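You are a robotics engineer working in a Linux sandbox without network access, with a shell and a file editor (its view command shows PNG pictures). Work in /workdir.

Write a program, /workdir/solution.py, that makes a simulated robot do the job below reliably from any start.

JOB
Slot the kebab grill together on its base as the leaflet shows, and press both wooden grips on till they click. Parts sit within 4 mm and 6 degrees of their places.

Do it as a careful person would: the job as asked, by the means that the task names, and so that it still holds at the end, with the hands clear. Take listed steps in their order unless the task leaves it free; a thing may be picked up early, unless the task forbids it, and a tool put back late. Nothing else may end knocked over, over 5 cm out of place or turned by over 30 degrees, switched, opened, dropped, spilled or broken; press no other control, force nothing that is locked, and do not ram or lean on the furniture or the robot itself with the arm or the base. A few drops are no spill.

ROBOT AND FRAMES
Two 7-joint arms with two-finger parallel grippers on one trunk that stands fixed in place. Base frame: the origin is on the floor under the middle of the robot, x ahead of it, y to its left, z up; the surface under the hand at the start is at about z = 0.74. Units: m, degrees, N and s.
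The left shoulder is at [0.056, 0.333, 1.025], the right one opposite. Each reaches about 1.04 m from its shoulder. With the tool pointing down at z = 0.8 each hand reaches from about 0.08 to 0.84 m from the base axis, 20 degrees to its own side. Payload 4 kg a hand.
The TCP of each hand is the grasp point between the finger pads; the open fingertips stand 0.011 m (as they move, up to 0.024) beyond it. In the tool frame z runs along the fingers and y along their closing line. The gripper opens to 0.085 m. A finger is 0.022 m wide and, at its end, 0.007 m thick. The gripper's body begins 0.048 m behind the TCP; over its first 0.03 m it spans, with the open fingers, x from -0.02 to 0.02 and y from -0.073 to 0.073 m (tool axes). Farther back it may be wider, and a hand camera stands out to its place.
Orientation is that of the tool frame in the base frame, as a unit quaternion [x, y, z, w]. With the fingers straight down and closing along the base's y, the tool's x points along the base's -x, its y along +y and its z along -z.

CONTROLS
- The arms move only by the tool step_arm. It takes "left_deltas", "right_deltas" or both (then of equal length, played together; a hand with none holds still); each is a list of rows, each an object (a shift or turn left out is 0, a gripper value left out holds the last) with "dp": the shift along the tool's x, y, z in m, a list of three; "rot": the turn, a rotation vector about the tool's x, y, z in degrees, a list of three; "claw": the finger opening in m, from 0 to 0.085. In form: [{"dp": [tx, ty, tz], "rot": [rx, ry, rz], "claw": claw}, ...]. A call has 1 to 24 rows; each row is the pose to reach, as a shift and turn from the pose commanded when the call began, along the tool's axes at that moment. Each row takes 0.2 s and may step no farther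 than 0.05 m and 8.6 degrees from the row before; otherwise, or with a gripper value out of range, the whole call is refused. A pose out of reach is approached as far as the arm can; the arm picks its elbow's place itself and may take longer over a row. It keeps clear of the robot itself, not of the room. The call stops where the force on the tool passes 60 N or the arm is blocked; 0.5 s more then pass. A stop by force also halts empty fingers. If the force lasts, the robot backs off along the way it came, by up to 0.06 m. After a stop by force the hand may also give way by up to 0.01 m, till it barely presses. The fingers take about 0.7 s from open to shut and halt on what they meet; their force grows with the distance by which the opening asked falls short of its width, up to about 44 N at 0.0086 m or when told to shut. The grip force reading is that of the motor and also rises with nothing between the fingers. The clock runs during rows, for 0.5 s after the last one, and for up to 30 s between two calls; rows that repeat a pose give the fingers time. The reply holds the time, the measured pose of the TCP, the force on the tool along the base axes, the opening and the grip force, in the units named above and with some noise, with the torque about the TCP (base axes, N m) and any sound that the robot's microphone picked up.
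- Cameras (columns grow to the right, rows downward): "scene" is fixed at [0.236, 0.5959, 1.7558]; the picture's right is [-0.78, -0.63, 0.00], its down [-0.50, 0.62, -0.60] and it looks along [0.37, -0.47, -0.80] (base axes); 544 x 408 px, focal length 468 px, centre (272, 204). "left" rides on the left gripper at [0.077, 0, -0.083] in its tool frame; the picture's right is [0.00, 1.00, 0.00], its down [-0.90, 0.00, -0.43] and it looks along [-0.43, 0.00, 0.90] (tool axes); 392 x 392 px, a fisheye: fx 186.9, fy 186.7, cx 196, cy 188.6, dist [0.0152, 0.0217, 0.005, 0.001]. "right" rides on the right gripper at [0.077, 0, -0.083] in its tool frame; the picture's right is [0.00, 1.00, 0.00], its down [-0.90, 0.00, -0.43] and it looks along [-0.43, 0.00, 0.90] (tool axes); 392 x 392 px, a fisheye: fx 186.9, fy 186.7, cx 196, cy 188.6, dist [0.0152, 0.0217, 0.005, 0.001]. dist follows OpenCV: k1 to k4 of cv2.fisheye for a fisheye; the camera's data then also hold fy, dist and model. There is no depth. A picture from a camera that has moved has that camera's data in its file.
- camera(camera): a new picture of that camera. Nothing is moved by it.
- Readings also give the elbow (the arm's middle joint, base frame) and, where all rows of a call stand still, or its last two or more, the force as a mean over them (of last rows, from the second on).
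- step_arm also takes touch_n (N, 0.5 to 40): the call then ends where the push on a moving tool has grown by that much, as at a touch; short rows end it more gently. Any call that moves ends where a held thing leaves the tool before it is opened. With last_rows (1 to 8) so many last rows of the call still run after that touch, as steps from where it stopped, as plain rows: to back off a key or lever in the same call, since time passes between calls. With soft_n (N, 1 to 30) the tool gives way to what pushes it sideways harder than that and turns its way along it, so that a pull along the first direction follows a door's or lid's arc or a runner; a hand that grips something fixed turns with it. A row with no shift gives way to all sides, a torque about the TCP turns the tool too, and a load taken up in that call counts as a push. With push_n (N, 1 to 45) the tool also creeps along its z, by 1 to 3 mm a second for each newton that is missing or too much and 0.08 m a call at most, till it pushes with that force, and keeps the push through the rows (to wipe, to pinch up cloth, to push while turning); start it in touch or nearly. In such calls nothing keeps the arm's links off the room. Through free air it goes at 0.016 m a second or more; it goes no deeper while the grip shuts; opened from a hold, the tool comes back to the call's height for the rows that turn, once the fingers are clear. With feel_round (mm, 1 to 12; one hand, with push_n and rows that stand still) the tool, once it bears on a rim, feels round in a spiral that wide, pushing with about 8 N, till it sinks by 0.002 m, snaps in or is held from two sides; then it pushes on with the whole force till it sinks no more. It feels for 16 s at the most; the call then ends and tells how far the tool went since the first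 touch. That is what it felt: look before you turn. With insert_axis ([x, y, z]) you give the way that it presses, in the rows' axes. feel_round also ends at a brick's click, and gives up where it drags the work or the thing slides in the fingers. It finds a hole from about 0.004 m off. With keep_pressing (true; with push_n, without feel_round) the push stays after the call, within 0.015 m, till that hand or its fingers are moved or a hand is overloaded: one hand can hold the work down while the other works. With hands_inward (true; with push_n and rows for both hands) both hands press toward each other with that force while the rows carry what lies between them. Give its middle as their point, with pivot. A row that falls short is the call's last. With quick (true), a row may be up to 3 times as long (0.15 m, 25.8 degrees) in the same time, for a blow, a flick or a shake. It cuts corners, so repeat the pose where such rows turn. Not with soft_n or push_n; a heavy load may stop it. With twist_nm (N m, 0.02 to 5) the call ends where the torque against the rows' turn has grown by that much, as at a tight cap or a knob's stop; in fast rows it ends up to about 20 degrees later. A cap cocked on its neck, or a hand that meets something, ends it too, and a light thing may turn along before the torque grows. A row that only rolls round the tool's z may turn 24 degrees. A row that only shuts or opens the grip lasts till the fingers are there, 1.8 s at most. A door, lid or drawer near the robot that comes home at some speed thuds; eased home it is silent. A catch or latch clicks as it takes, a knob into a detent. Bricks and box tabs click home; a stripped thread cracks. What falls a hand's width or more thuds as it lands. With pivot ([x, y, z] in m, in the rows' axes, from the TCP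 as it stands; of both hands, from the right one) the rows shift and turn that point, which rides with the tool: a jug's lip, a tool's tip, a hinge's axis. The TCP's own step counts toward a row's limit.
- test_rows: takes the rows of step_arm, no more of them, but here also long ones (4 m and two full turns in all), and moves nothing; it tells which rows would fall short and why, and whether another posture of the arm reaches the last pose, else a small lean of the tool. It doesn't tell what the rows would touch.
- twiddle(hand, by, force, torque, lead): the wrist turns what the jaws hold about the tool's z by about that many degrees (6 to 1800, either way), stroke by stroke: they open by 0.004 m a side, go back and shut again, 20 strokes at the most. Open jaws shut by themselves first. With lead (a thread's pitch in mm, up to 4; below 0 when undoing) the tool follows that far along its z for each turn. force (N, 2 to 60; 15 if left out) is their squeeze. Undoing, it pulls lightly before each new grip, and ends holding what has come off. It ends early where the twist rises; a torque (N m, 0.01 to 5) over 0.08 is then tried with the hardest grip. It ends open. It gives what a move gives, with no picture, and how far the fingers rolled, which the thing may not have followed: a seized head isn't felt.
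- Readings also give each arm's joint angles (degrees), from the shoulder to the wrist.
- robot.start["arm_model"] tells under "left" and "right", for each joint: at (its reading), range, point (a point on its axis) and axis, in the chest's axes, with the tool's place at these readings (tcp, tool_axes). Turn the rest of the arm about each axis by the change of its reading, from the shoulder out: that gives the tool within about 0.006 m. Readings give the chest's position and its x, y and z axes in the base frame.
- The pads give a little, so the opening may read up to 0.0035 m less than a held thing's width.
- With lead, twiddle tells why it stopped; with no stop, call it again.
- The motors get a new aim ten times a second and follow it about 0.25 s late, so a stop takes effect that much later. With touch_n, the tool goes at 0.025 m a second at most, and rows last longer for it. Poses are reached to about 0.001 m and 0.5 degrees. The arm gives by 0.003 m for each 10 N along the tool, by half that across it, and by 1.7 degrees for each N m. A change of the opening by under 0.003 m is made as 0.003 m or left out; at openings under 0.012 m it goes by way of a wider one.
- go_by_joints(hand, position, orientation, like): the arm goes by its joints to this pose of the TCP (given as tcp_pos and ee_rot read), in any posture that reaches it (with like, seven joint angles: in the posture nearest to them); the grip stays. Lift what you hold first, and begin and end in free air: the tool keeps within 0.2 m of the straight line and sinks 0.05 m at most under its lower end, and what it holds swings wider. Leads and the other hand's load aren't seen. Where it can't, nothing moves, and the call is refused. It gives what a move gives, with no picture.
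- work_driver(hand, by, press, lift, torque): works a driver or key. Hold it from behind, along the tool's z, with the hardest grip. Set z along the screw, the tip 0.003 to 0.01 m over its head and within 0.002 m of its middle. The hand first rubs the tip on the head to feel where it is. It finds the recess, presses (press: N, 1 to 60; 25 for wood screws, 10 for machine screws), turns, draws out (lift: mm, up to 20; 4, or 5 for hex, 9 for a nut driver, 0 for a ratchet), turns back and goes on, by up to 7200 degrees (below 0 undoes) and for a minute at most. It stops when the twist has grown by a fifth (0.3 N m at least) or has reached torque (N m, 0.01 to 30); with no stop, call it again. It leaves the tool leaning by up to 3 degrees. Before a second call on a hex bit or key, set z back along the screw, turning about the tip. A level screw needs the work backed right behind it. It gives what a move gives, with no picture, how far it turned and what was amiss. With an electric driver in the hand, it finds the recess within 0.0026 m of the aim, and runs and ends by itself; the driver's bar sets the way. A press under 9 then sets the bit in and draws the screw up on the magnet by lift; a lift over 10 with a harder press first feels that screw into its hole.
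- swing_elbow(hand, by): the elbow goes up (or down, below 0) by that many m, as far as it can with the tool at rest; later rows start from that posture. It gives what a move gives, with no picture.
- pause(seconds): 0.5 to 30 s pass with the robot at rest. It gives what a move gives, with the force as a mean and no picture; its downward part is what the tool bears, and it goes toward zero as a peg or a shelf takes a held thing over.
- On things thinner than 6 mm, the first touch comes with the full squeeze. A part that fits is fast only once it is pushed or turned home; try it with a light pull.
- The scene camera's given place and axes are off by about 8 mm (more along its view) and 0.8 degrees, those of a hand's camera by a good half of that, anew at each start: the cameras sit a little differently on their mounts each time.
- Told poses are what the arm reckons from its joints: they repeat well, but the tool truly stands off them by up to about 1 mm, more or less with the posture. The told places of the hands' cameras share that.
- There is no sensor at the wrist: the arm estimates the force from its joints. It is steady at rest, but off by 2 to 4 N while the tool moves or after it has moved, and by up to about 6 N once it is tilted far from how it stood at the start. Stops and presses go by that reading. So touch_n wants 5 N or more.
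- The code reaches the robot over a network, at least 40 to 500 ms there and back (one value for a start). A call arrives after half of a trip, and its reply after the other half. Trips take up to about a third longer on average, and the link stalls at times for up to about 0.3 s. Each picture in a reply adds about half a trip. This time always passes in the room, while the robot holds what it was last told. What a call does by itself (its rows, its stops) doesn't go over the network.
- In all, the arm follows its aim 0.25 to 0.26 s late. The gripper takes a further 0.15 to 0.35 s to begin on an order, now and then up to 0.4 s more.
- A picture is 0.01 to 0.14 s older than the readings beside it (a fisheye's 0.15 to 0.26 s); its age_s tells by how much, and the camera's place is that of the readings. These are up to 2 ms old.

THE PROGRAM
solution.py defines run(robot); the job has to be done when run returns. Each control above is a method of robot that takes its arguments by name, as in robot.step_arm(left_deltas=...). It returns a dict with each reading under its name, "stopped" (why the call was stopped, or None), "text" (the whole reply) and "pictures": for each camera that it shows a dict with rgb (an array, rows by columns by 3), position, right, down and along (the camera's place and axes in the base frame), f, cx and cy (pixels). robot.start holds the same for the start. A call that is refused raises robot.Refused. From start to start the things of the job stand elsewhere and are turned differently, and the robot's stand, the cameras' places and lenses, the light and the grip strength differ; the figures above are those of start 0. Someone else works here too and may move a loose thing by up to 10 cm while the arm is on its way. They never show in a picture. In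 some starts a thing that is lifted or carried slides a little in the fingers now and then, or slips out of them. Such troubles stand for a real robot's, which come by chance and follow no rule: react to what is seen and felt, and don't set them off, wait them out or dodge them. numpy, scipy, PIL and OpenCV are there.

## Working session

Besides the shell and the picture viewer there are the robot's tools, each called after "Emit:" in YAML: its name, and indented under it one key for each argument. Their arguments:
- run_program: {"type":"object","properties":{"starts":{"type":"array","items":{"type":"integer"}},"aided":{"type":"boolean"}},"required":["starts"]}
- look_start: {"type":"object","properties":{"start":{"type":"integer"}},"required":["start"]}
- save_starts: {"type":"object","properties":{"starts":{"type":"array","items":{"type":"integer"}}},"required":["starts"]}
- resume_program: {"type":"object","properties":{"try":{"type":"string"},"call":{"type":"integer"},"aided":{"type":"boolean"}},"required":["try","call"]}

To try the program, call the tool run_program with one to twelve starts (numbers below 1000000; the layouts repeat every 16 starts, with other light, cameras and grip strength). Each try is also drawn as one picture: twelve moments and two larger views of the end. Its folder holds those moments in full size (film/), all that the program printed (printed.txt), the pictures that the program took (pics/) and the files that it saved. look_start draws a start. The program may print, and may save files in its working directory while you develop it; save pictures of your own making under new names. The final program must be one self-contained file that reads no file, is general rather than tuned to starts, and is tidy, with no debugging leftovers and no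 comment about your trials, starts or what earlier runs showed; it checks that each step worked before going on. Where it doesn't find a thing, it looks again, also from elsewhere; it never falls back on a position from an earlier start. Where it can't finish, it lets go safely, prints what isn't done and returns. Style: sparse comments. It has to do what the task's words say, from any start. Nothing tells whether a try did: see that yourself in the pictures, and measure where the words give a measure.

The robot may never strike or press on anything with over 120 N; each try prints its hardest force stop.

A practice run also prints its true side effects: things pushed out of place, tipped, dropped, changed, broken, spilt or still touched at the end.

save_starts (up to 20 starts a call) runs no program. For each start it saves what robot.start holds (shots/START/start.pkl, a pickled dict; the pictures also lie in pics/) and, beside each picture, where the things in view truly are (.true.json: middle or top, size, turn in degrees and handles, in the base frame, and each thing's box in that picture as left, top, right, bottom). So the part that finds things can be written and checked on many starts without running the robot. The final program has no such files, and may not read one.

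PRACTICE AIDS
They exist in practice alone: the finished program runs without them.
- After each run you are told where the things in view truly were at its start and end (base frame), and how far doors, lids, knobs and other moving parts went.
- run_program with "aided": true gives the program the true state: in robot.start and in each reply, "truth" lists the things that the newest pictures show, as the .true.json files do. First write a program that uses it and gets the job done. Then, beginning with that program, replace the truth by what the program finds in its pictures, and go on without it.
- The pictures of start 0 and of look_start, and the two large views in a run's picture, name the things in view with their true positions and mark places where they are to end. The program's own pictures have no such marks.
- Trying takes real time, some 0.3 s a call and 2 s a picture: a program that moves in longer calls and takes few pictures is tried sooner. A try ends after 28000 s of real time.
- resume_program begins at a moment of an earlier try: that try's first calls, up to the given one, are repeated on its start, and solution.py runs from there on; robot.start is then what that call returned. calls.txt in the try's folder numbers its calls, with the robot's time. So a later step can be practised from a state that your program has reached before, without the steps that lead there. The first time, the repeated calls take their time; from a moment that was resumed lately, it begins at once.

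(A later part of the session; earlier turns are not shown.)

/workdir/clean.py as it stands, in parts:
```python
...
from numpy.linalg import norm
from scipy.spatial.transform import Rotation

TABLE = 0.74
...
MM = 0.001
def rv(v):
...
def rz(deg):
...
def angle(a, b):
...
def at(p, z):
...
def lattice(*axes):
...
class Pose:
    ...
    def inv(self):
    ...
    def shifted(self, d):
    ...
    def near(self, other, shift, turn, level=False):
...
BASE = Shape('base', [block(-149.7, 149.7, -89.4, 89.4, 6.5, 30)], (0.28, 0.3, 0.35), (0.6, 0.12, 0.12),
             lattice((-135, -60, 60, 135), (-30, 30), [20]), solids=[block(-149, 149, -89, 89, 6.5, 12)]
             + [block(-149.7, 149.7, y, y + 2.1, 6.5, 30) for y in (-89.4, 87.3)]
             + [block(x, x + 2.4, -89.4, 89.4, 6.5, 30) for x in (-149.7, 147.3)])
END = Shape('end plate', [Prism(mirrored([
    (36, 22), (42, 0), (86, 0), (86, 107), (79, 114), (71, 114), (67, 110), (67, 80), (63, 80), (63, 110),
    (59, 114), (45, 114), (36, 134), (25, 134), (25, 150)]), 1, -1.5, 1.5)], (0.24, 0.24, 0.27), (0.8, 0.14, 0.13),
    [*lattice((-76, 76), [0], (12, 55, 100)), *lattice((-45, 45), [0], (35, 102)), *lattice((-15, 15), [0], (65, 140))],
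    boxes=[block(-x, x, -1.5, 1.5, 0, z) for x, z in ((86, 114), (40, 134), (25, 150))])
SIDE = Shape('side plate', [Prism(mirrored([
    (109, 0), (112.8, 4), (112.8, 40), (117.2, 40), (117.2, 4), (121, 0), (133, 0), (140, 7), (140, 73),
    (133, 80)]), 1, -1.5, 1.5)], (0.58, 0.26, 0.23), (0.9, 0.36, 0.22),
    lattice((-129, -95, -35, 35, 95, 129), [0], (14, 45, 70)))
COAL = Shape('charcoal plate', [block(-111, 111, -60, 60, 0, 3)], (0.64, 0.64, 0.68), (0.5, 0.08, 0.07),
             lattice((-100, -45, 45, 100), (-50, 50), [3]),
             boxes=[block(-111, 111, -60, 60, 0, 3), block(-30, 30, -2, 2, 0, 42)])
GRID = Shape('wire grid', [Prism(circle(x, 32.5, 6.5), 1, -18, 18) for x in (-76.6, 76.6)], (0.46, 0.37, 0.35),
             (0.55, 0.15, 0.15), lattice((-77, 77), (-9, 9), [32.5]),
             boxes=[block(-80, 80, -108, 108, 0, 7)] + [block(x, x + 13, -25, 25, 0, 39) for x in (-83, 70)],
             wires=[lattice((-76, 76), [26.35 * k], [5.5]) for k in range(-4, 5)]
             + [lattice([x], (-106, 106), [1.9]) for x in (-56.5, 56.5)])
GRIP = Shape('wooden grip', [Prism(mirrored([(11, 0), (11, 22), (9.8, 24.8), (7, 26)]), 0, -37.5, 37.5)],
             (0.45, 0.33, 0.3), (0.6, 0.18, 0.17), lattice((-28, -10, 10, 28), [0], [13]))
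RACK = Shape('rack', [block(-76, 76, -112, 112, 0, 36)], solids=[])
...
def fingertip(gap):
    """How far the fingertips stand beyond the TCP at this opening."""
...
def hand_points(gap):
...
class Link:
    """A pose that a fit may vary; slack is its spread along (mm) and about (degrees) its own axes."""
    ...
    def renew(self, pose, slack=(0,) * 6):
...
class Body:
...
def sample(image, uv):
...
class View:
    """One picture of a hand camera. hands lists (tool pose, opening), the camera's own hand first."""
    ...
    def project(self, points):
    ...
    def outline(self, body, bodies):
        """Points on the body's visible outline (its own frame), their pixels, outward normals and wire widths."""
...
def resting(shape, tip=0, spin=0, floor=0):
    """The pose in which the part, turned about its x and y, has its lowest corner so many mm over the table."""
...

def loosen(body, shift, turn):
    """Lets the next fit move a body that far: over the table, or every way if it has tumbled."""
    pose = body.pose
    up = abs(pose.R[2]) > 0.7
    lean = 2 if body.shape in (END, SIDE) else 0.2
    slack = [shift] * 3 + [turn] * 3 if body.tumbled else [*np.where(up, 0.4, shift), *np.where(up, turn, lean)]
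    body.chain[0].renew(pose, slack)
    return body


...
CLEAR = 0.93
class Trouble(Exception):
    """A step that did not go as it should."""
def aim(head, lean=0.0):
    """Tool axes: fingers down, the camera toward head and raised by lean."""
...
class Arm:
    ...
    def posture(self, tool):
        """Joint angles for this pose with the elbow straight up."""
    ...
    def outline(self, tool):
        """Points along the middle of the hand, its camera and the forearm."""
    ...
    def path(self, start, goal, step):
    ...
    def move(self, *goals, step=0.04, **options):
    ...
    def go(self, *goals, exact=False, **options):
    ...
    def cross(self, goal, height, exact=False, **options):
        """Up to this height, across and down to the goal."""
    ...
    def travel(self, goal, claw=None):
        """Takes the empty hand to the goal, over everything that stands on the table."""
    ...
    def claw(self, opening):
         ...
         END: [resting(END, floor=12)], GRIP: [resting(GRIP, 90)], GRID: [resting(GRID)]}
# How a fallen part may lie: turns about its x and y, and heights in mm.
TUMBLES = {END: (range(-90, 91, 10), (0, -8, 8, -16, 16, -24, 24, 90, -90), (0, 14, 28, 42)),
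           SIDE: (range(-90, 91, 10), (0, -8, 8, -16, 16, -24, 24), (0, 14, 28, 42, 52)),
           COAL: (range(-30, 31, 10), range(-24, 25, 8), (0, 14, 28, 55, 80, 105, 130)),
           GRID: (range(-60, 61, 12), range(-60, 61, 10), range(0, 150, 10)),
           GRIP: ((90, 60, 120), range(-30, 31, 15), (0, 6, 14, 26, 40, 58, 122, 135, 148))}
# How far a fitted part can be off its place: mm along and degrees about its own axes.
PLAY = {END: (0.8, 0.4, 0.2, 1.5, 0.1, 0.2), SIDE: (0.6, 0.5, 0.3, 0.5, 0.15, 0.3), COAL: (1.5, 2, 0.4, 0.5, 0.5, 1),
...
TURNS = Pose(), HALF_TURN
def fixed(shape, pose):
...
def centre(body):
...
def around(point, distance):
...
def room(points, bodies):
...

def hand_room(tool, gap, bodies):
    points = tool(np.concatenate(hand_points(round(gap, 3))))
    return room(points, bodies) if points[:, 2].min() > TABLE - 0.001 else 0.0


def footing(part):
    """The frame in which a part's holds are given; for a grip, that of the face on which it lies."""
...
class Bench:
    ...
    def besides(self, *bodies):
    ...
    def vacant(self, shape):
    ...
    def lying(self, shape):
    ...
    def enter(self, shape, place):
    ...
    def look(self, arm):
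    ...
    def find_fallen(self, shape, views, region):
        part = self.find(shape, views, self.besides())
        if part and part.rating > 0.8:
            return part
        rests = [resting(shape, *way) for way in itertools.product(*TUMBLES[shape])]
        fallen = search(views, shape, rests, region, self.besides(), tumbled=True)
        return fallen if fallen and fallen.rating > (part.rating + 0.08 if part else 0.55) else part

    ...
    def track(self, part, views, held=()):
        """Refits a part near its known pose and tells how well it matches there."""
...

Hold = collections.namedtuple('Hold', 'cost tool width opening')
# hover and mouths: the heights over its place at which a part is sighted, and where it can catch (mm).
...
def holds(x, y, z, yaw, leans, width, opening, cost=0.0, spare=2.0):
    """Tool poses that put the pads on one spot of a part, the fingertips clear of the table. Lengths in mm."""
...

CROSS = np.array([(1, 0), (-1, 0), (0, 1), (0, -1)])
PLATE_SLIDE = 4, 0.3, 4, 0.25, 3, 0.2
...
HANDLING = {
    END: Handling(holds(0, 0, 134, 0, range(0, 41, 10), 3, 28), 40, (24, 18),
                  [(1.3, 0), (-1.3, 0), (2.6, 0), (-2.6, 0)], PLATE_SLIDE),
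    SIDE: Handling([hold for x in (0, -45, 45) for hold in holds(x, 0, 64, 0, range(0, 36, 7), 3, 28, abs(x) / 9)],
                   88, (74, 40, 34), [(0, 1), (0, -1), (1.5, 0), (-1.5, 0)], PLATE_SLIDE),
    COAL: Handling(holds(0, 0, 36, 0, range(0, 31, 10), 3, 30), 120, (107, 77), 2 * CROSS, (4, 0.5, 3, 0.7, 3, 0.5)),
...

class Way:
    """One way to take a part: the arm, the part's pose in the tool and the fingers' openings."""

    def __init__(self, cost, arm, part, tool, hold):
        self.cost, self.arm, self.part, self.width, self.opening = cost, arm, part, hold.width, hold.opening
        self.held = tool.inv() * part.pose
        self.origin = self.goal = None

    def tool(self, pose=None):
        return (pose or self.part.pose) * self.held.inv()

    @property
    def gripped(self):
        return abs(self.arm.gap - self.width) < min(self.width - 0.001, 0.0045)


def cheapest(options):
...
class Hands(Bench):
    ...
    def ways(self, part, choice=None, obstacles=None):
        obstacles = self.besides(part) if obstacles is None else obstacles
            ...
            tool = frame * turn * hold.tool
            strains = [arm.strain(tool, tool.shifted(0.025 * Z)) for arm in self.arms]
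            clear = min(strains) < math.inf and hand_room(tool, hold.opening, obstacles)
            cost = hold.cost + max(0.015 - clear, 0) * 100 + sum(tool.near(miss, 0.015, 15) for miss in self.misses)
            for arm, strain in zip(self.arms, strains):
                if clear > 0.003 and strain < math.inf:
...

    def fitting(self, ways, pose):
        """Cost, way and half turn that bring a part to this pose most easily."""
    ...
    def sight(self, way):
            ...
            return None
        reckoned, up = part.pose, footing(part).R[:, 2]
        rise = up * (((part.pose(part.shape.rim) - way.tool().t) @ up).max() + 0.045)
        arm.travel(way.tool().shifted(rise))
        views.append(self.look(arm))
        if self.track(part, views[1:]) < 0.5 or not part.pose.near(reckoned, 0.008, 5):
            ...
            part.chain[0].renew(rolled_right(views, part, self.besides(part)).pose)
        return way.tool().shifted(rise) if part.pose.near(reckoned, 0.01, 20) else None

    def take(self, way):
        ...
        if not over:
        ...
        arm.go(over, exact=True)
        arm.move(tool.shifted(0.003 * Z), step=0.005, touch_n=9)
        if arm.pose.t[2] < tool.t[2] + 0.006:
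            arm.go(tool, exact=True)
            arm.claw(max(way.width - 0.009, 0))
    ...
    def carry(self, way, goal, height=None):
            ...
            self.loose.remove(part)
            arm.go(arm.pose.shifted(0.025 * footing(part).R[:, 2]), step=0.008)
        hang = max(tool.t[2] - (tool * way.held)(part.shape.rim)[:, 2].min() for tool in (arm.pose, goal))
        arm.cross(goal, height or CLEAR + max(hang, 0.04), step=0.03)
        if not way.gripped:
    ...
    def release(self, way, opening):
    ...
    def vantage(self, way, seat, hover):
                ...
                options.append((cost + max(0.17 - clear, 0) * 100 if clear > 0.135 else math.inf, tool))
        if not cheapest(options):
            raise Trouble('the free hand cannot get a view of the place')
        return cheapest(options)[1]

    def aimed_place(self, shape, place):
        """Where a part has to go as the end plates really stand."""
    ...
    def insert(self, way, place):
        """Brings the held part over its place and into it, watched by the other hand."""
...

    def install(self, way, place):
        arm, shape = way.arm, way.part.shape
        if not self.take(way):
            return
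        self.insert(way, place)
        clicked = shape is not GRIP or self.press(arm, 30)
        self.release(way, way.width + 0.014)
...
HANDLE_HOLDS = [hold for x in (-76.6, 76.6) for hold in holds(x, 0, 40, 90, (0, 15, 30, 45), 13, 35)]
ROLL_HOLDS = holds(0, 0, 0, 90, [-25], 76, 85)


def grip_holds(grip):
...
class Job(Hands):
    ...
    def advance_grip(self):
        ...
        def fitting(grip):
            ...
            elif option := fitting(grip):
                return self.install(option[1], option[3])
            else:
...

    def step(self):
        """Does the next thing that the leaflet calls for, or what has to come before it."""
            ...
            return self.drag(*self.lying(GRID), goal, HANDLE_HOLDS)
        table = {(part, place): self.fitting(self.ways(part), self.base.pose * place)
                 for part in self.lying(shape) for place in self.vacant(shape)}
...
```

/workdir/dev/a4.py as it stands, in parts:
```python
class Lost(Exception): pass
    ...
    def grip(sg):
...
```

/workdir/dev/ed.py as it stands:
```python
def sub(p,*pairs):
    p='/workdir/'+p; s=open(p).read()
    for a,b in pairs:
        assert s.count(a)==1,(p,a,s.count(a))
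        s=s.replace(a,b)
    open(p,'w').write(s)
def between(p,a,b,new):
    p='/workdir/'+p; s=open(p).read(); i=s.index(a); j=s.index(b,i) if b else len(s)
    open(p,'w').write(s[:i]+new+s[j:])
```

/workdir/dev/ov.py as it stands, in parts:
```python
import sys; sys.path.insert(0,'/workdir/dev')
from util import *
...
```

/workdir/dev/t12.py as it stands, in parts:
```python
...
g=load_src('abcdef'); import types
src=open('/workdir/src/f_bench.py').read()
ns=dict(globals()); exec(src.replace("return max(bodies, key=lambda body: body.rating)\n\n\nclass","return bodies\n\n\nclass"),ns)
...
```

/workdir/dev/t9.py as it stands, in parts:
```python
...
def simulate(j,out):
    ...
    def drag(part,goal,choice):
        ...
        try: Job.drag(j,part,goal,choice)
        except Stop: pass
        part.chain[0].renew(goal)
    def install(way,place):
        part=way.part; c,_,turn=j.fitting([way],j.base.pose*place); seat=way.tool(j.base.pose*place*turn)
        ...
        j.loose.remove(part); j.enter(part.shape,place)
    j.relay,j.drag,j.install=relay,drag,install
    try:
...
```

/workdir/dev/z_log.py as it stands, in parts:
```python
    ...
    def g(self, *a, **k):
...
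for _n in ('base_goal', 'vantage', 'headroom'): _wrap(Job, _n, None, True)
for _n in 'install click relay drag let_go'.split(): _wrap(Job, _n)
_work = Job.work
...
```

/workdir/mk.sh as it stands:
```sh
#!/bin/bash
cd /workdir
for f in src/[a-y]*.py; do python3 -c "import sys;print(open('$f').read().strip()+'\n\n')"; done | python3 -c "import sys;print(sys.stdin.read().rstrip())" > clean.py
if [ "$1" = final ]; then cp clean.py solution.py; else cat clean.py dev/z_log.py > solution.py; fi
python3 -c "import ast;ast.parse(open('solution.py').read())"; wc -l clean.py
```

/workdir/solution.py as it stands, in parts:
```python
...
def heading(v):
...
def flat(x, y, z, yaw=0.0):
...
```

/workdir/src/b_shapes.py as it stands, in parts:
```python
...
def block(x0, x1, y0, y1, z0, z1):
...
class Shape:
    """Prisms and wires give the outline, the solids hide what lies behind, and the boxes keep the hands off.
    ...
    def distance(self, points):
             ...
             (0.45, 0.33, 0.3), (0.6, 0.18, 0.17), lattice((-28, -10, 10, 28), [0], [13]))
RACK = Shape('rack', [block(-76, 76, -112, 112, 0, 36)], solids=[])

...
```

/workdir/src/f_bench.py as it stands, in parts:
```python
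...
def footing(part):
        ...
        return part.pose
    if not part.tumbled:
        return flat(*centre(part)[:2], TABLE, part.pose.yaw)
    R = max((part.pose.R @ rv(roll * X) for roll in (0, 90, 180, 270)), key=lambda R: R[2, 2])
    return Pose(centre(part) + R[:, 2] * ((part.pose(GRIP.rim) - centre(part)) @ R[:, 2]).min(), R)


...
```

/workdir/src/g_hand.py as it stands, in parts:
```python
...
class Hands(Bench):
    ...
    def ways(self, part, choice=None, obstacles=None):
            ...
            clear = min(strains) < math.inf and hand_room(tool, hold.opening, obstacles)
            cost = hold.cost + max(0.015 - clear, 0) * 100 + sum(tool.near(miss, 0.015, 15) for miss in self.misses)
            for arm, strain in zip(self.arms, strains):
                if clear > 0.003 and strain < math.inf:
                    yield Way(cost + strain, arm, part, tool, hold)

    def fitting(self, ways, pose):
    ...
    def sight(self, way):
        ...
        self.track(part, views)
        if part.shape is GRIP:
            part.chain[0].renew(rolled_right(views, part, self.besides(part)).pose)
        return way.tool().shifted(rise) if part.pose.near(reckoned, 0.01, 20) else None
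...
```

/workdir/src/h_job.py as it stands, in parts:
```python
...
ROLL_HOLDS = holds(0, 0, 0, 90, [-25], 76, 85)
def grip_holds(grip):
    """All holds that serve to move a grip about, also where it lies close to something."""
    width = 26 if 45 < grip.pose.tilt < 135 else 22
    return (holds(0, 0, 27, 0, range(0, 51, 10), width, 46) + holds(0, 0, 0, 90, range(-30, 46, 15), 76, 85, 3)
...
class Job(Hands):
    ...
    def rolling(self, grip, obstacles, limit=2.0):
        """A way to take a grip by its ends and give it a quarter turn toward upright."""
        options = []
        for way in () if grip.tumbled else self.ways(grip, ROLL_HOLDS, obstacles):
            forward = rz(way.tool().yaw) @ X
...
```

View /workdir/v/m.png

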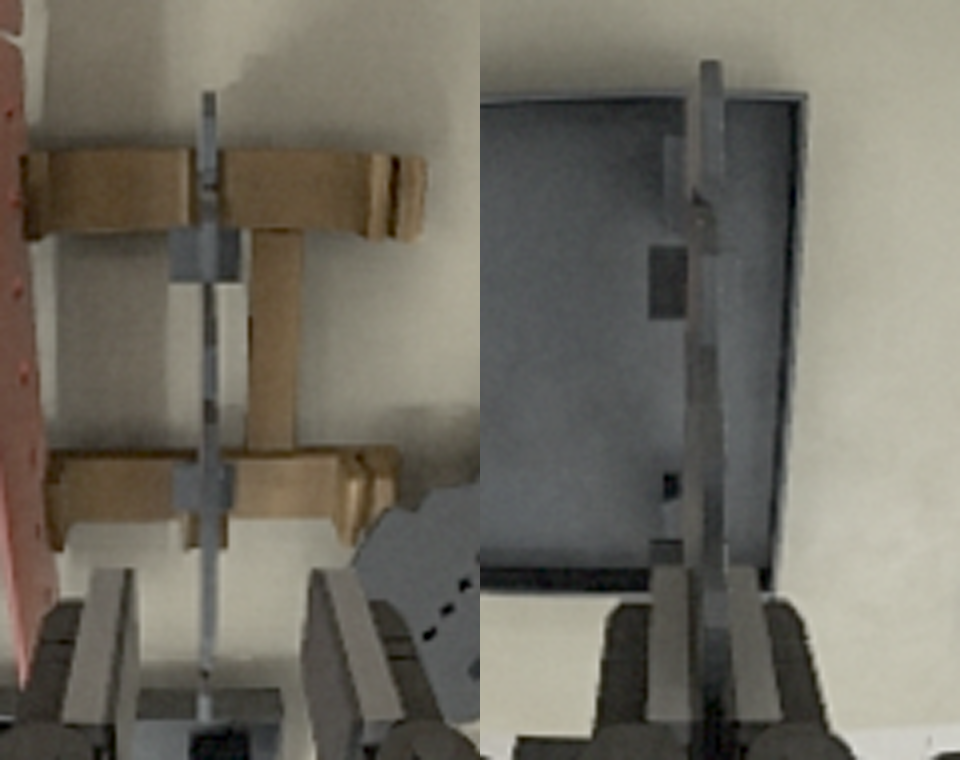

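```bash
cd /workdir && cp -r src src_019 && python3 - <<'E'
import sys; sys.path.insert(0,'dev')
from ed import *
sub('src/a_geom.py',("from scipy.spatial.transform import Rotation","from scipy.spatial import KDTree\nfrom scipy.spatial.transform import Rotation"))
sub('src/d_search.py',('''def loosen(body''','''def tumbles(shape, step, floors):
    """Poses with every side up, so many degrees apart."""
    return [resting(shape, tip, spin, floor) for tip in range(-90, 91, step) for floor in floors
            for spin in np.linspace(0, 360, 1 + int(360 / step * math.cos(math.radians(tip))), endpoint=False)]


def loosen(body'''))
between('src/f_bench.py','# How a fallen part may lie','# How far a fitted part','''# The heights in mm at which a fallen part may come to rest.
FLOORS = {END: (0, 14, 28, 42, 90), SIDE: (0, 14, 28, 42, 52, 90), COAL: (0, 14, 28, 55, 80, 105, 130),
          GRID: range(0, 150, 12), GRIP: (0, 6, 14, 26, 40, 58, 122, 135, 148)}
''')
sub('src/f_bench.py',('''        rests = [resting(shape, *way) for way in itertools.product(*TUMBLES[shape])]
''','''        rests = tumbles(shape, 30 if shape is GRIP else 12, FLOORS[shape])
'''),
('''def hand_room(tool, gap, bodies):
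    points = tool(np.concatenate(hand_points(round(gap, 3))))
    return room(points, bodies) if points[:, 2].min() > TABLE - 0.001 else 0.0
''','''def hand(tool, gap):
    return tool(np.concatenate(hand_points(round(gap, 3))))


def hand_room(tool, gap, bodies):
    points = hand(tool, gap)
    return room(points, bodies) if points[:, 2].min() > TABLE - 0.003 else 0.0
'''))
sub('src/g_hand.py',
("Hold = collections.namedtuple('Hold', 'cost tool width opening')","Hold = collections.namedtuple('Hold', 'cost tool width opening back', defaults=[Z])  # back: whence the hand comes"),
('''CROSS = np.array''','''def edge_holds(x, z, yaw, width, opening, cost=0.0):
    """Pinches of a plate by two of its edges, with the hand over its face."""
    for turn, lean, depth in itertools.product((yaw, yaw + 180), (0, -20, 20), (2.5, 7, 13)):
        R = rv(-90 * X) @ aim(turn, lean)
        tool = Pose(MM * np.array([x, 0, z]), R) * Pose(Z * (depth * MM - fingertip(width * MM)))
        yield Hold(cost + abs(lean) / 20 + 5 / depth, tool, width * MM, opening * MM, -R[:, 2])


def face_holds(*spots):
    """Pinches of a plate by its faces, at spots given by x, z and the turn from up to outward."""
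    for (x, z, out), turn, yaw in itertools.product(spots, (-40, -20, 0, 20, 40), (0, 180)):
        R = rv((out + turn) * Y) @ aim(yaw)
        yield Hold(0.5 + abs(turn) / 40, Pose(MM * np.array([x, 0, z]), R), 3 * MM, 24 * MM, -R[:, 2])


CROSS = np.array'''),
('''

class Way:''','''
FACE_HOLDS = {END: [*face_holds((0, 140, 0), (76, 100, 45), (76, 70, 90), (70, 12, 135), (0, 32, 180))],
              SIDE: [*face_holds((0, 70, 0), (70, 70, 0), (130, 55, 70), (70, 10, 180), (0, 10, 180))]}
EDGE_HOLDS = {END: [*edge_holds(0, 147, 90, 50, 66)],
              SIDE: [hold for x in range(-75, 76, 25) for hold in edge_holds(x, 40, 0, 80, 85, abs(x) / 40)]}


class Way:'''),
('''        self.held = tool.inv() * part.pose
''','''        self.held, self.back = tool.inv() * part.pose, hold.tool.R.T @ hold.back
'''),
('''    def tool(self, pose=None):
        return (pose or self.part.pose) * self.held.inv()
''','''    def tool(self, pose=None, off=0.0):
        return (pose or self.part.pose) * self.held.inv() * Pose(off * self.back)
'''),
('''            strains = [arm.strain(tool, tool.shifted(0.025 * Z)) for arm in self.arms]
            clear = min(strains) < math.inf and hand_room(tool, hold.opening, obstacles)
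''','''            strains = [arm.strain(tool, tool.shifted(0.025 * Z)) for arm in self.arms]
            stages = (tool, hold.opening), (tool, hold.width), (frame * turn * hold.tool.shifted(0.04 * hold.back), hold.opening)
            clear = min(strains) < math.inf and min(hand_room(*stage, obstacles) for stage in stages)
'''),
('''        reckoned, up = part.pose, footing(part).R[:, 2]
        rise = up * (((part.pose(part.shape.rim) - way.tool().t) @ up).max() + 0.045)
        arm.travel(way.tool().shifted(rise))
''','''        reckoned, rise = part.pose, (way.held(part.shape.rim) @ way.back).max() + 0.045
        arm.travel(way.tool(off=rise))
'''),
("return way.tool().shifted(rise) if part.pose.near","return way.tool(off=rise) if part.pose.near"),
('''        arm.move(tool.shifted(0.003 * Z), step=0.005, touch_n=9)
        if arm.pose.t[2] < tool.t[2] + 0.006:
''','''        arm.move(way.tool(off=0.003), step=0.005, touch_n=9)
        if arm.pose.near(tool, 0.006, 3):
'''),
('''            arm.go(arm.pose.shifted(0.025 * footing(part).R[:, 2]), step=0.008)
        hang = max(tool.t[2] - (tool * way.held)(part.shape.rim)[:, 2].min() for tool in (arm.pose, goal))
''','''            up = footing(part).R[:, 2]
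            arm.go(arm.pose.shifted(0.025 * (up if up[2] > 0.85 else Z)), step=0.008)
        load = np.concatenate([way.held(part.shape.rim), hand(Pose(), way.width)])
        hang = max(-(load @ tool.R[2]).min() for tool in (arm.pose, goal))
'''),
('''    def install(self, way, place):
        arm, shape = way.arm, way.part.shape
        if not self.take(way):
            return
        self.insert(way, place)
''','''    def install(self, way, place):
        arm, shape = way.arm, way.part.shape
        self.insert(way, place)
'''))
sub('src/h_job.py',
('''                return self.install(option[1], option[3])''','''                return self.take(option[1]) and self.install(option[1], option[3])'''),
('''        if not cheapest(options):
            raise Trouble(f'the {shape.name} is out of reach')
        return self.install(*cheapest(options)[1:])
''','''        if not cheapest(options):
            raise Trouble(f'the {shape.name} is out of reach')
        _, way, place = cheapest(options)
        return self.take(way) and self.install(way, place)
'''),
('''        table = {(part, place)''','''        for part in self.lying(shape):
            if part.tumbled and shape in FACE_HOLDS and self.placing(self.ways(part))[0] > 8:
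                return self.rescue(part)
        table = {(part, place)'''),
('''    def step(self):''','''    def placing(self, ways):
        """Cost, way and vacant place of the easiest fitting."""
        options = [(*self.fitting([way], self.base.pose * place)[:2], place)
                   for way in ways for place in self.vacant(way.part.shape)]
        return cheapest(options) or (math.inf, None, None)

    def passing(self, way):
        """Cost and way for the other hand to take a held plate over, at a pose in the air."""
        shape, taker, takings, options = way.part.shape, self.other(way.arm), [], []
        giver = KDTree(hand(way.held.inv(), way.opening))
        for choice, turn in itertools.product((HANDLING[shape].holds, FACE_HOLDS[shape]), TURNS):
            for hold in choice:
                onward = Way(hold.cost, taker, fixed(shape, Pose()), turn * hold.tool, hold)
                clear = min(giver.query(hand(onward.tool(off=off), hold.opening))[0].min() for off in (0, 0.03, 0.06))
                cost = 15 + hold.cost if choice is FACE_HOLDS[shape] else self.placing([onward])[0]
                if clear > 0.012 and cost < math.inf:
                    takings.append((cost + 100 * max(0.025 - clear, 0), onward))
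        takings = sorted(takings, key=lambda taking: taking[0])[:8]
        for x, y, yaw, tip, spin in PASSES:
            R = rz(yaw) @ rv(tip * X) @ rv(spin * Y)
            pose = Pose([x, y, CLEAR - (shape.rim @ R[2]).min()] - at(R @ shape.middle, 0), R)
            tool = way.tool(pose)
            twist = abs(np.cross(pose(shape.middle) - tool.t, Z) @ tool.R[:, 1])
            strain = way.arm.strain(tool, way.tool(pose, 0.08)) + 40 * twist + (angle(tool.R[:, 2], -Z) / 70) ** 2
            for cost, onward in takings if strain < 6 else ():
                other = onward.tool(pose)
                cost += strain + taker.strain(other, onward.tool(pose, 0.1)) + (angle(other.R[:, 2], -Z) / 70) ** 2
                if cost < math.inf:
                    clear = norm(way.arm.outline(tool)[3:, None] - taker.outline(other)[3:], axis=2).min()
                    crossed = max(0, 0.1 + way.arm.side * (tool.R[1, 2] - other.R[1, 2]))
                    options.append((cost + 5 * crossed if clear > 0.135 else math.inf, onward, pose))
        cost, onward, pose = cheapest(options) or (math.inf, None, None)
        if onward:
            onward.part = Body(shape, Link(pose), tumbled=True)
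        return cost, onward

    def hand_over(self, way, onward):
        giver, taker, part = way.arm, onward.arm, onward.part
        self.carry(way, way.tool(part.pose))
        taker.travel(onward.tool(off=0.1), onward.opening)
        views = [self.look(taker), self.look(giver)]
        if self.track(part, views) < 0.5:
            raise Trouble(f'the {part.shape.name} hangs askew in the fingers')
        taker.go(onward.tool(off=0.06), onward.tool(), step=0.008)
        taker.claw(0.0)
        if not onward.gripped:
            taker.claw(onward.opening)
            taker.go(onward.tool(off=0.1), step=0.008)
            raise Trouble(f'the {part.shape.name} could not be handed over')
        self.release(way, way.opening)
        self.way = onward
        giver.go(giver.pose * Pose(0.1 * way.back), step=0.01)

    def rescue(self, part):
        """Takes a fallen plate as it lies and passes it from hand to hand till it can be fitted."""
        ways = sorted(self.ways(part, FACE_HOLDS[part.shape] + EDGE_HOLDS[part.shape]), key=lambda way: way.cost)
        option = cheapest((way.cost + self.passing(way)[0], way) for way in ways[:6])
        if not option:
            raise Trouble(f'the {part.shape.name} lies where it cannot be taken')
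        way = option[1]
        if self.take(way):
            for _ in range(3):
                cost, onward = self.passing(way)
                if not onward:
                    break
                self.hand_over(way, onward)
                way = onward
                if cost < 15:
                    return self.install(way, self.placing([way])[2])
            raise Trouble(f'the {part.shape.name} cannot be brought into a fitting hold')

    def step(self):'''),
('''ROLL_HOLDS = holds(0, 0, 0, 90, [-25], 76, 85)
''','''ROLL_HOLDS = holds(0, 0, 0, 90, [-25], 76, 85)
PASSES = lattice((0.48, 0.58), (-0.1, 0.05, 0.2), range(0, 360, 30), (0, -25, 25, -50, 50), (0, -45, 45, -90, 90))
'''))
E
./mk.sh; cat > dev/t23.py <<'E'
# offline: state from a shot, search for the fallen part in the tour, plan the rescue
import sys,pickle,time; sys.path.insert(0,'/workdir')
from clean import *
np.set_printoptions(suppress=True,linewidth=200,precision=3)
SH={s.name:s for s in (BASE,END,SIDE,COAL,GRID,GRIP,RACK)}
NAMES={'grill base':BASE,'grill end plate':END,'grill side plate':SIDE,'charcoal plate':COAL,'wire grid':GRID,'wooden grip':GRIP}
class Rb: pass
def restore(run,k):
    S=pickle.load(open(f'/workdir/runs/{run}/shots.pkl','rb'))
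    r=Rb(); r.start=pickle.load(open('/workdir/shots/0/start.pkl','rb')); j=Job(r)
    for a in j.arms: a.mount.renew(Pose(*[d for d in S if d['cam']==a.name][-1]['mount']))
    B=[fixed(SH[n],Pose(t,R)) for n,t,R in S[k]['bodies']]
    j.base=B[0]; j.furniture=[b for b in B if b.shape is RACK]
    for b in B[1:]:
        if b.shape is RACK: continue
        home=[p for p in j.vacant(b.shape) if b.pose.near(j.base.pose*p,0.006,6)]
        if home: j.enter(b.shape,home[0])
        else:
            b.tumbled=min(b.pose.tilt,abs(b.pose.tilt-90) if b.shape is GRIP else 99)>4; j.loose.append(b)
    j.ground=cv2.convexHull(np.concatenate([Pose(t,R)(SH[n].rim) for n,t,R in S[8]['bodies']])[:,:2].astype(np.float32))
    def view(d):
        j.arms[0].readings.update(d['state']); a=j.arms[d['cam']=='right']
        return View(d,a.mount,[(b.pose,b.gap) for b in (a,j.other(a))])
    return j,S,view
def lean(t): return angle(t.R[:,2],-Z)
def plan(j,part):
    t0=time.time(); print('direct',j.placing(j.ways(part))[0])
    ways=sorted(j.ways(part,FACE_HOLDS[part.shape]+EDGE_HOLDS[part.shape]),key=lambda w:w.cost); print(len(ways),'ways')
    for w in ways[:6]:
        c,o=j.passing(w); g=w.held.inv()
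        print(w.arm.name,'w%.0f c%.1f'%(w.width*1e3,w.cost),g.t,g.R[:,2].round(1),'cam',g.R[:,0].round(1),'lean %.0f'%lean(w.tool()),'pass %.1f'%c,o and (centre(o.part),'leans %.0f %.0f'%(lean(w.tool(o.part.pose)),lean(o.tool())),w.arm.posture(w.tool(o.part.pose)).round(),o.arm.posture(o.tool()).round(),o.held.inv().t))
    print('%.0fs'%(time.time()-t0))
if __name__=='__main__':
    run,k,shape=sys.argv[1],int(sys.argv[2]),eval(sys.argv[3])
    j,S,view=restore(run,k); V=[view(d) for d in S[k:k+8]]
    j.loose=[b for b in j.loose if not b.tumbled]
    T={tuple(t['centre']):t for d in S[k:k+8] for t in d['truth'] if NAMES.get(t['name']) is shape}
    T=[t for t in T.values() if all(norm(centre(b)-t['centre'])>0.01 for b in j.besides() if b.shape is shape)]; print([(t['centre'],t['tilt']) for t in T])
    t0=time.time(); p=j.find_fallen(shape,V,around(T[0]['centre']+np.array([.04,-.03,0]),0.14)); print(p and (centre(p),p.pose.tilt,p.rating,p.score),'%.0fs'%(time.time()-t0))
    if p and shape in FACE_HOLDS: j.loose.append(p); plan(j,p)
E
export OMP_NUM_THREADS=1; grep " tour" runs/019_start10/log.txt runs/019_start22/log.txt | tr '\n' ' '; python3 dev/t23.py 019_start20 18 END > /tmp/a.txt 2>&1 & python3 dev/t23.py 019_start10 10 END; wait; cat /tmp/a.txt
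```

```text
1606 clean.py
runs/019_start10/log.txt: 115.6  tour 0 runs/019_start10/log.txt: 279.5  tour 10 runs/019_start10/log.txt: 465.7  tour 28 runs/019_start10/log.txt: 573.2  tour 36 runs/019_start10/log.txt: 677.8  tour 44 runs/019_start10/log.txt: 789.9  tour 52 runs/019_start10/log.txt: 925.6  tour 62 runs/019_start22/log.txt: 132.3  tour 0 runs/019_start22/log.txt: 521.0  tour 21 runs/019_start22/log.txt:1600.0  tour 95 runs/019_start22/log.txt:1949.2  tour 115 runs/019_start22/log.txt:2079.8  tour 123 runs/019_start22/log.txt:2202.6  tour 131 runs/019_start22/log.txt:2316.9  tour 139 runs/019_start22/log.txt:2434.9  tour 147 [([0.707, 0.235, 0.761], 75)]
(array([0.707, 0.236, 0.762]), 75.1454945981284, np.float64(0.8981288981288982), np.float64(0.8981288981288982)) 19s
direct inf
0 ways
0s
[([0.686, 0.174, 0.762], 85)]
(array([0.686, 0.175, 0.763]), 84.43552189372109, np.float64(0.8173598553345389), np.float64(0.8173598553345389)) 18s
direct inf
12 ways
left w50 c1.9 [-0.     0.008  0.144] [-0.  -0.9  0.3] cam [ 0.  -0.3 -0.9] lean 27 pass 17.2 (array([ 0.48 , -0.1  ,  1.016]), 'leans 90 0', array([ 19.,  47.,   0., 115.,  53., -79.,  75.]), array([ 29.,  22.,   0.,  70.,  -0.,  88., -29.]), array([-0.076,  0.   ,  0.07 ]))
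left w50 c1.9 [-0.     0.008  0.144] [-0.  -0.9  0.3] cam [-0.   0.3  0.9] lean 27 pass 17.2 (array([ 0.48 , -0.1  ,  1.016]), 'leans 90 0', array([  19.,   47.,    0.,  115.,   53.,  -79., -105.]), array([ 29.,  22.,   0.,  70.,  -0.,  88., -29.]), array([-0.076,  0.   ,  0.07 ]))
left w50 c2.2 [-0.     0.014  0.142] [-0.  -0.9  0.3] cam [ 0.  -0.3 -0.9] lean 27 pass 5.8 (array([0.48 , 0.05 , 0.999]), 'leans 85 25', array([ -2.,  37.,   0., 111., -86.,  87., -32.]), array([ 28.,  24.,   0.,  80., -24.,  66., -20.]), array([0.   , 0.   , 0.134]))
left w50 c2.2 [0.    0.014 0.142] [-0.  -0.9  0.3] cam [-0.   0.3  0.9] lean 27 pass 18.8 (array([0.48 , 0.05 , 1.009]), 'leans 67 25', array([   1.,   36.,    0.,  102.,  -59.,   86., -139.]), array([ 27.,  23.,   0.,  76., -24.,  70., -21.]), array([0.076, 0.   , 0.07 ]))
left w50 c3.4 [-0.     0.018  0.141] [-0.  -0.9  0.3] cam [ 0.  -0.3 -0.9] lean 27 pass 5.7 (array([0.48 , 0.05 , 0.999]), 'leans 85 25', array([ -2.,  37.,   0., 111., -85.,  87., -32.]), array([ 28.,  24.,   0.,  80., -24.,  66., -20.]), array([0.   , 0.   , 0.134]))
left w50 c3.4 [0.    0.018 0.141] [-0.  -0.9  0.3] cam [-0.   0.3  0.9] lean 27 pass 5.8 (array([ 0.48 , -0.1  ,  0.999]), 'leans 85 25', array([ 18.,  39.,   0., 107.,  78., -76., -33.]), array([ 10.,  17.,   0.,  90., -26.,  70.,  -2.]), array([0.   , 0.   , 0.134]))
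8s
```

```bash
cd /workdir && cat dev/ov.py; cat > /tmp/r.py <<'E'
import sys; sys.path.insert(0,'/workdir/dev')
from t23 import *
j,S,view=restore('019_start20',26)
rack=j.furniture[0]
# top-down rectified pictures of the rack at two heights
out=[]
for k in (19,27,29):
    v=view(S[k]); row=[]
    for z in (12,36):
        P=lattice(np.arange(-100,100,0.5),np.arange(-130,130,0.5),[z])*MM
        uv=v.project(rack.pose(P)).reshape(400,520,2)
        im=(255*np.clip(sample(S[k]['rgb'].astype(np.float32),uv)/255,0,1)**0.6).astype(np.uint8)[:,:,::-1].copy()
        for g in range(-120,121,20):
            cv2.line(im,(260+2*g,0),(260+2*g,6),(0,0,255)); cv2.putText(im,str(g),(250+2*g,16),0,0.3,(0,0,255))
            cv2.line(im,(0,200+2*g),(6,200+2*g),(0,0,255)); cv2.putText(im,str(g),(8,203+2*g),0,0.3,(0,0,255))
        row.append(im)
    out.append(np.vstack(row))
cv2.imwrite('/workdir/v/m.png',np.hstack(out))
E
python3 /tmp/r.py
```

```text
import sys; sys.path.insert(0,'/workdir/dev')
from util import *
import glob
# usage: ov.py run "[idx]" [scale] [crop]
run=glob.glob('/workdir/runs/%s*'%sys.argv[1])[0]
S=pickle.load(open(run+'/shots.pkl','rb'))
SH={s.name:s for s in (BASE,END,SIDE,COAL,GRID,GRIP,RACK)}
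s=float(sys.argv[3]) if len(sys.argv)>3 else 2
crop=eval(sys.argv[4]) if len(sys.argv)>4 else None
ims=[]
for i in eval(sys.argv[2]):
    d=S[i]; v=shot_view(d,Link(Pose(*d['mount'])))
    if 'fit' in d:
        v.chain=(Link(Pose(*d['fit'][0])),); bodies=[Body(SH[n],Link(Pose(t,R))) for n,t,R in d['fit'][1]]
    else: bodies=[Body(SH[n],Link(Pose(t,R))) for n,t,R in d['bodies'] if n!='rack']
    ims.append(draw(v,bodies,s=s,crop=crop))
cv2.imwrite('/workdir/v/m.png',montage(ims,min(len(ims),2)))
```

View /workdir/v/m.png

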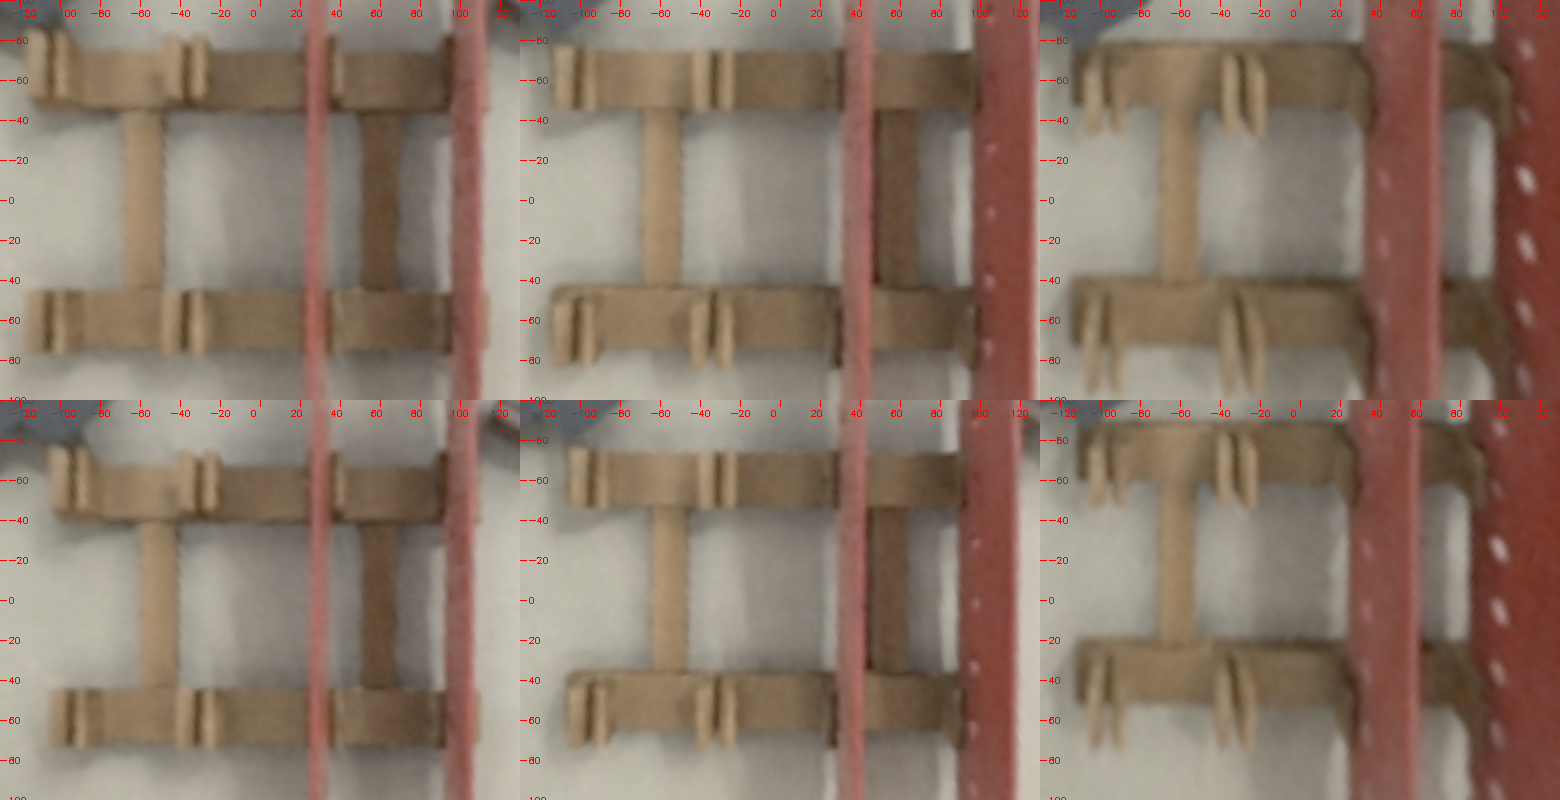

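```bash
cd /workdir && python3 - <<'E'
import sys; sys.path.insert(0,'dev')
from ed import *
sub('src/b_shapes.py',("RACK = Shape('rack', [block(-76, 76, -112, 112, 0, 36)], solids=[])",
"""RACK = Shape('rack', [block(x, x + 30, -112, 112, 0, 12) for x in (-75, 45)]
             + [block(-45, 45, y, y + 20, 0, 12) for y in (-70, 50)]
             + [block(x, x + 30, y - 10, y + 10, 0, 39) for x in (-75, 45) for y in (-96, -32, 32, 96)], solids=[])"""))
E
./mk.sh; export OMP_NUM_THREADS=1;  python3 dev/t23.py 019_start22 95 GRIP > /tmp/a.txt 2>&1 & cat > /tmp/r.py <<'E'
import sys; sys.path.insert(0,'/workdir/dev')
from t23 import *
j,S,view=restore('019_start10',10); V=[view(d) for d in S[10:18]]
p=j.find_fallen(END,V,around([.707,.235],.1)); j.loose.append(p); print(p.pose.t,p.pose.R,p.pose([[0,0,.147],[.086,0,0],[-.086,0,0]]))
plan(j,p)
for h in EDGE_HOLDS[END][:9]:
  for t in TURNS:
    tool=p.pose*t*h.tool
    if lean(tool)<80: print('%.0f'%lean(tool),[round(a.strain(tool),1) for a in j.arms],'low %.1f'%((hand(tool,h.width)[:,2].min()-TABLE)*1e3),[(b.shape.name[:4],round(b.distance(hand(tool,h.opening)).min()*1e3)) for b in j.besides(p) if b.distance(hand(tool,h.opening)).min()<.02])
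E
python3 /tmp/r.py; wait; cat /tmp/a.txt
```

```text
1608 clean.py
[0.773 0.206 0.743] [[ 0.415 -0.234 -0.879]
 [ 0.91   0.105  0.401]
 [-0.001 -0.967  0.257]] [[0.644 0.265 0.781]
 [0.809 0.284 0.743]
 [0.737 0.128 0.743]]
direct inf
0 ways
0s
15 [0.0, inf] low 35.5 [('rack', 3)]
15 [0.0, inf] low 31.1 [('rack', 0)]
15 [0.0, inf] low 25.4 [('rack', 0)]
35 [inf, inf] low 32.4 [('rack', 3)]
35 [inf, inf] low 28.7 [('rack', 0)]
35 [inf, inf] low 23.8 [('rack', 0)]
5 [0.0, inf] low 37.3 [('end ', 7), ('rack', 3)]
5 [0.0, inf] low 32.8 [('end ', 7), ('rack', 0)]
5 [0.0, inf] low 26.8 [('end ', 7), ('rack', 0)]
[([0.563, -0.09, 0.778], 90)]
(array([ 0.564, -0.089,  0.779]), 90.33941127697551, np.float64(0.9662162162162162), np.float64(0.9662162162162162)) 11s
```

```bash
cd /workdir && python3 - <<'E'
import sys; sys.path.insert(0,'dev')
from ed import *
sub('src/f_bench.py',('''    if not part.tumbled:
        return flat(*centre(part)[:2], TABLE, part.pose.yaw)
    R = max((part.pose.R @ rv(roll * X) for roll in (0, 90, 180, 270)), key=lambda R: R[2, 2])
    return Pose(centre(part) + R[:, 2] * ((part.pose(GRIP.rim) - centre(part)) @ R[:, 2]).min(), R)
''','''    R = max((part.pose.R @ rv(turn) for turn in (0 * X, 90 * X, 180 * X, -90 * X, 90 * Y, -90 * Y)), key=lambda R: R[2, 2])
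    if not part.tumbled:
        return flat(*centre(part)[:2], TABLE, heading(R[:, 0]))
    return Pose(centre(part) + R[:, 2] * ((part.pose(GRIP.rim) - centre(part)) @ R[:, 2]).min(), R)


def on_end(grip):
    return abs(footing(grip).R[:, 2] @ grip.pose.R[:, 0]) > 0.7
'''))
sub('src/g_hand.py',("        if part.shape is GRIP:\n            part.chain","        if part.shape is GRIP and not on_end(part):\n            part.chain"),
('''            cost = hold.cost + max(0.015 - clear, 0) * 100 + sum(tool.near(miss, 0.015, 15) for miss in self.misses)
            for arm, strain in zip(self.arms, strains):
                if clear > 0.003 and strain < math.inf:
                    yield Way(cost + strain, arm, part, tool, hold)
''','''            if clear > 0.001:
                cost = hold.cost + max(0.012 / clear - 0.8, 0) + sum(tool.near(miss, 0.015, 15) for miss in self.misses)
                yield from (Way(cost + strain, arm, part, tool, hold)
                            for arm, strain in zip(self.arms, strains) if strain < math.inf)
'''))
sub('src/h_job.py',('''PASSES =''','''TOPPLE_HOLDS = holds(7, 0, 55, 0, [-25], 24, 46) + holds(0, 7, 55, 90, [-25], 24, 46)
PASSES ='''),
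('''    width = 26 if''','''    if on_end(grip):
        return holds(0, 0, 68, 0, range(0, 46, 15), 24, 42) + holds(0, 0, 68, 90, range(0, 46, 15), 24, 42)
    width = 26 if'''),
("self.ways(grip, ROLL_HOLDS, obstacles)","self.ways(grip, TOPPLE_HOLDS if on_end(grip) else ROLL_HOLDS, obstacles)"),
("A way to take a grip by its ends and give it a quarter turn toward upright.","A way to give a grip a quarter turn toward upright."))
sub('dev/z_log.py',("'install click relay drag let_go'","'install click relay drag let_go rescue hand_over'"))
sub('dev/t9.py',("j.relay,j.drag,j.install=relay,drag,install","j.relay,j.drag,j.install=relay,drag,install; j.take=lambda w: True"),
("        except Stop: pass\n","        except Stop: pass\n        j.take=lambda w: True\n"))
E
cat > dev/res.py <<'E'
# builds solution.py that restores the job's state from a shot of an earlier run (for resume_program)
import sys,pickle,os,numpy as np
run,k=sys.argv[1],int(sys.argv[2]); stop=sys.argv[3] if len(sys.argv)>3 else 'None'
os.system('cd /workdir && ./mk.sh')
S=pickle.load(open(f'/workdir/runs/{run}/shots.pkl','rb')); st=pickle.load(open('/workdir/shots/0/start.pkl','rb'))
mounts={c:[np.array(x).tolist() for x in [d for d in S if d['cam']==c][-1]['mount']] for c in('left','right')}
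lit=lambda B:[(n,t.tolist(),R.tolist()) for n,t,R in B]
model={a:{'point':[np.array(st['arm_model'][a]['point'][0]).tolist()]} for a in('left','right')}
open('/workdir/solution.py','a').write(f'''

_SH = {{s.name: s for s in (BASE, END, SIDE, COAL, GRID, GRIP, RACK)}}
_init2 = Job.__init__
def _restored(j, robot):
    robot.start.setdefault('arm_model', {model!r})
    _init2(j, robot)
    for a in j.arms: a.mount.renew(Pose(*{mounts!r}[a.name]))
    B = [fixed(_SH[n], Pose(t, R)) for n, t, R in {lit(S[k]['bodies'])!r}]
    j.base = B[0]; j.furniture = [b for b in B if b.shape is RACK]
    for b in B[1:]:
        if b.shape is RACK: continue
        home = [p for p in j.vacant(b.shape) if b.pose.near(j.base.pose * p, 0.006, 6)]
        j.enter(b.shape, home[0]) if home else j.loose.append(b)
    j.ground = cv2.convexHull(np.concatenate([Pose(t, R)(_SH[n].rim) for n, t, R in {lit(S[8]['bodies'])!r}])[:, :2].astype(np.float32))
    j.stands = [fixed(_SH[n], Pose(t, R)) for n, t, R in {lit(S[8]['bodies'][1:5])!r}]
Job.__init__ = _restored
_step2 = Job.step
def _limited(j):
    if {stop} is not None and len(j.fitted) >= {stop}: raise SystemError('enough')
    _step2(j)
Job.step = _limited
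''')
E
python3 dev/res.py 019_start20 18 2; export OMP_NUM_THREADS=1; python3 dev/t23.py 019_start10 10 END
```

```text
1615 clean.py
[([0.707, 0.235, 0.761], 75)]
(array([0.707, 0.236, 0.762]), 75.1454945981284, np.float64(0.8981288981288982), np.float64(0.8981288981288982)) 18s
direct inf
0 ways
0s
```

Emit:
resume_program:
  try: "019_start20"
  call: 140
  aided: true

```text
start 20: the program ran to its end; ended at 1109 s after 409 calls; force stops 0; side effects: none; picture: runs/020_start20/film.png
truly, at the start (base frame, m): grill base middle [0.525, 0.031, 0.758], turned 177.0 degrees; grill end plate middle [0.532, 0.29, 0.827], turned 0.0 degrees; grill end plate middle [0.596, 0.29, 0.827], turned 0.0 degrees; grill side plate middle [0.404, 0.29, 0.792], turned -90.0 degrees; grill side plate middle [0.468, 0.29, 0.792], turned -90.0 degrees; charcoal plate middle [0.438, -0.432, 0.761], turned -87.0 degrees; wire grid middle [0.659, -0.253, 0.759], turned -101.0 degrees; wooden grip middle [0.345, 0.198, 0.751], turned 62.0 degrees; wooden grip middle [0.501, -0.248, 0.751], turned 35.0 degrees
truly, at the end (base frame, m): grill base middle [0.525, 0.031, 0.758], turned 177.0 degrees; grill end plate middle [0.686, 0.174, 0.762], turned -113.0 degrees; grill end plate middle [0.41, 0.037, 0.827], turned 177.0 degrees; grill side plate middle [0.404, 0.29, 0.792], turned -90.0 degrees; grill side plate middle [0.468, 0.29, 0.792], turned -90.0 degrees; charcoal plate middle [0.438, -0.432, 0.761], turned -87.0 degrees; wire grid middle [0.659, -0.253, 0.759], turned -101.0 degrees; wooden grip middle [0.345, 0.198, 0.751], turned 62.0 degrees; wooden grip middle [0.501, -0.248, 0.751], turned 35.0 degrees
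solution.py:1765: SyntaxWarning: "is not" with 'int' literal. Did you mean "!="?
  if 2 is not None and len(j.fitted) >= 2: raise SystemError('enough')
Setback: the end plate is not where it was
Setback: the end plate is not where it was
Setback: the end plate is not where it was
Setback: the end plate is not where it was
Setback: the end plate is not where it was
Setback: the end plate is not where it was
Not done: end plate not fitted, side plate not fitted, side plate not fitted, charcoal plate not fitted, wire grid not fitted, wooden grip not fitted, wooden grip not fitted
```

```bash
cd /workdir && grep -v "track \[., ., .\]\|  side\|  wood\|  wire\|  char" runs/020_start20/log.txt | head -16 | cut -c1-220; python3 dev/ov.py 020_start20 "[8,17]" 1.6
```

```text
 346.6  tour 0
 346.6  >review  
 346.6    find end plate None
 346.6   fallen end plate ('end [0.265 0.12  0.851] y-136', '0.94', True, 'err [-144.5   82.8   23.7] t0/114')
 346.6     base[0.525 0.032 0.758] y-3 0.97 err [-0.3  1.2  0.1] t0/0
 346.6     end [0.41  0.038 0.827] y87 0.63 err [-0.   0.7  0.1] t0/0
 346.6     end [0.265 0.12  0.851] y-136 0.94 err [-144.5   82.8   23.7] t0/114
 346.6  >rescue end [0.265 0.12  0.851] y-136
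 387.4    track [8] end [0.261 0.119 0.852] y-137 end  0.25/110 err [-149.2   81.9   25.4] t0/112
 387.4    find end plate None
 387.4    TROUBLE in take the end plate is not where it was
 387.4   TROUBLE in rescue the end plate is not where it was
 387.4  SETBACK Trouble('the end plate is not where it was') [('grill base', [0.525, 0.031, 0.758], 177.0, 0), (' end plate', [0.686, 0.174, 0.762], -113.0, 85), (' end plate', [0.41, 0.037, 0.827], 177.0, 0), ('side pla
 387.4  >let_go
 496.0  tour 9
 496.0  >review  
```

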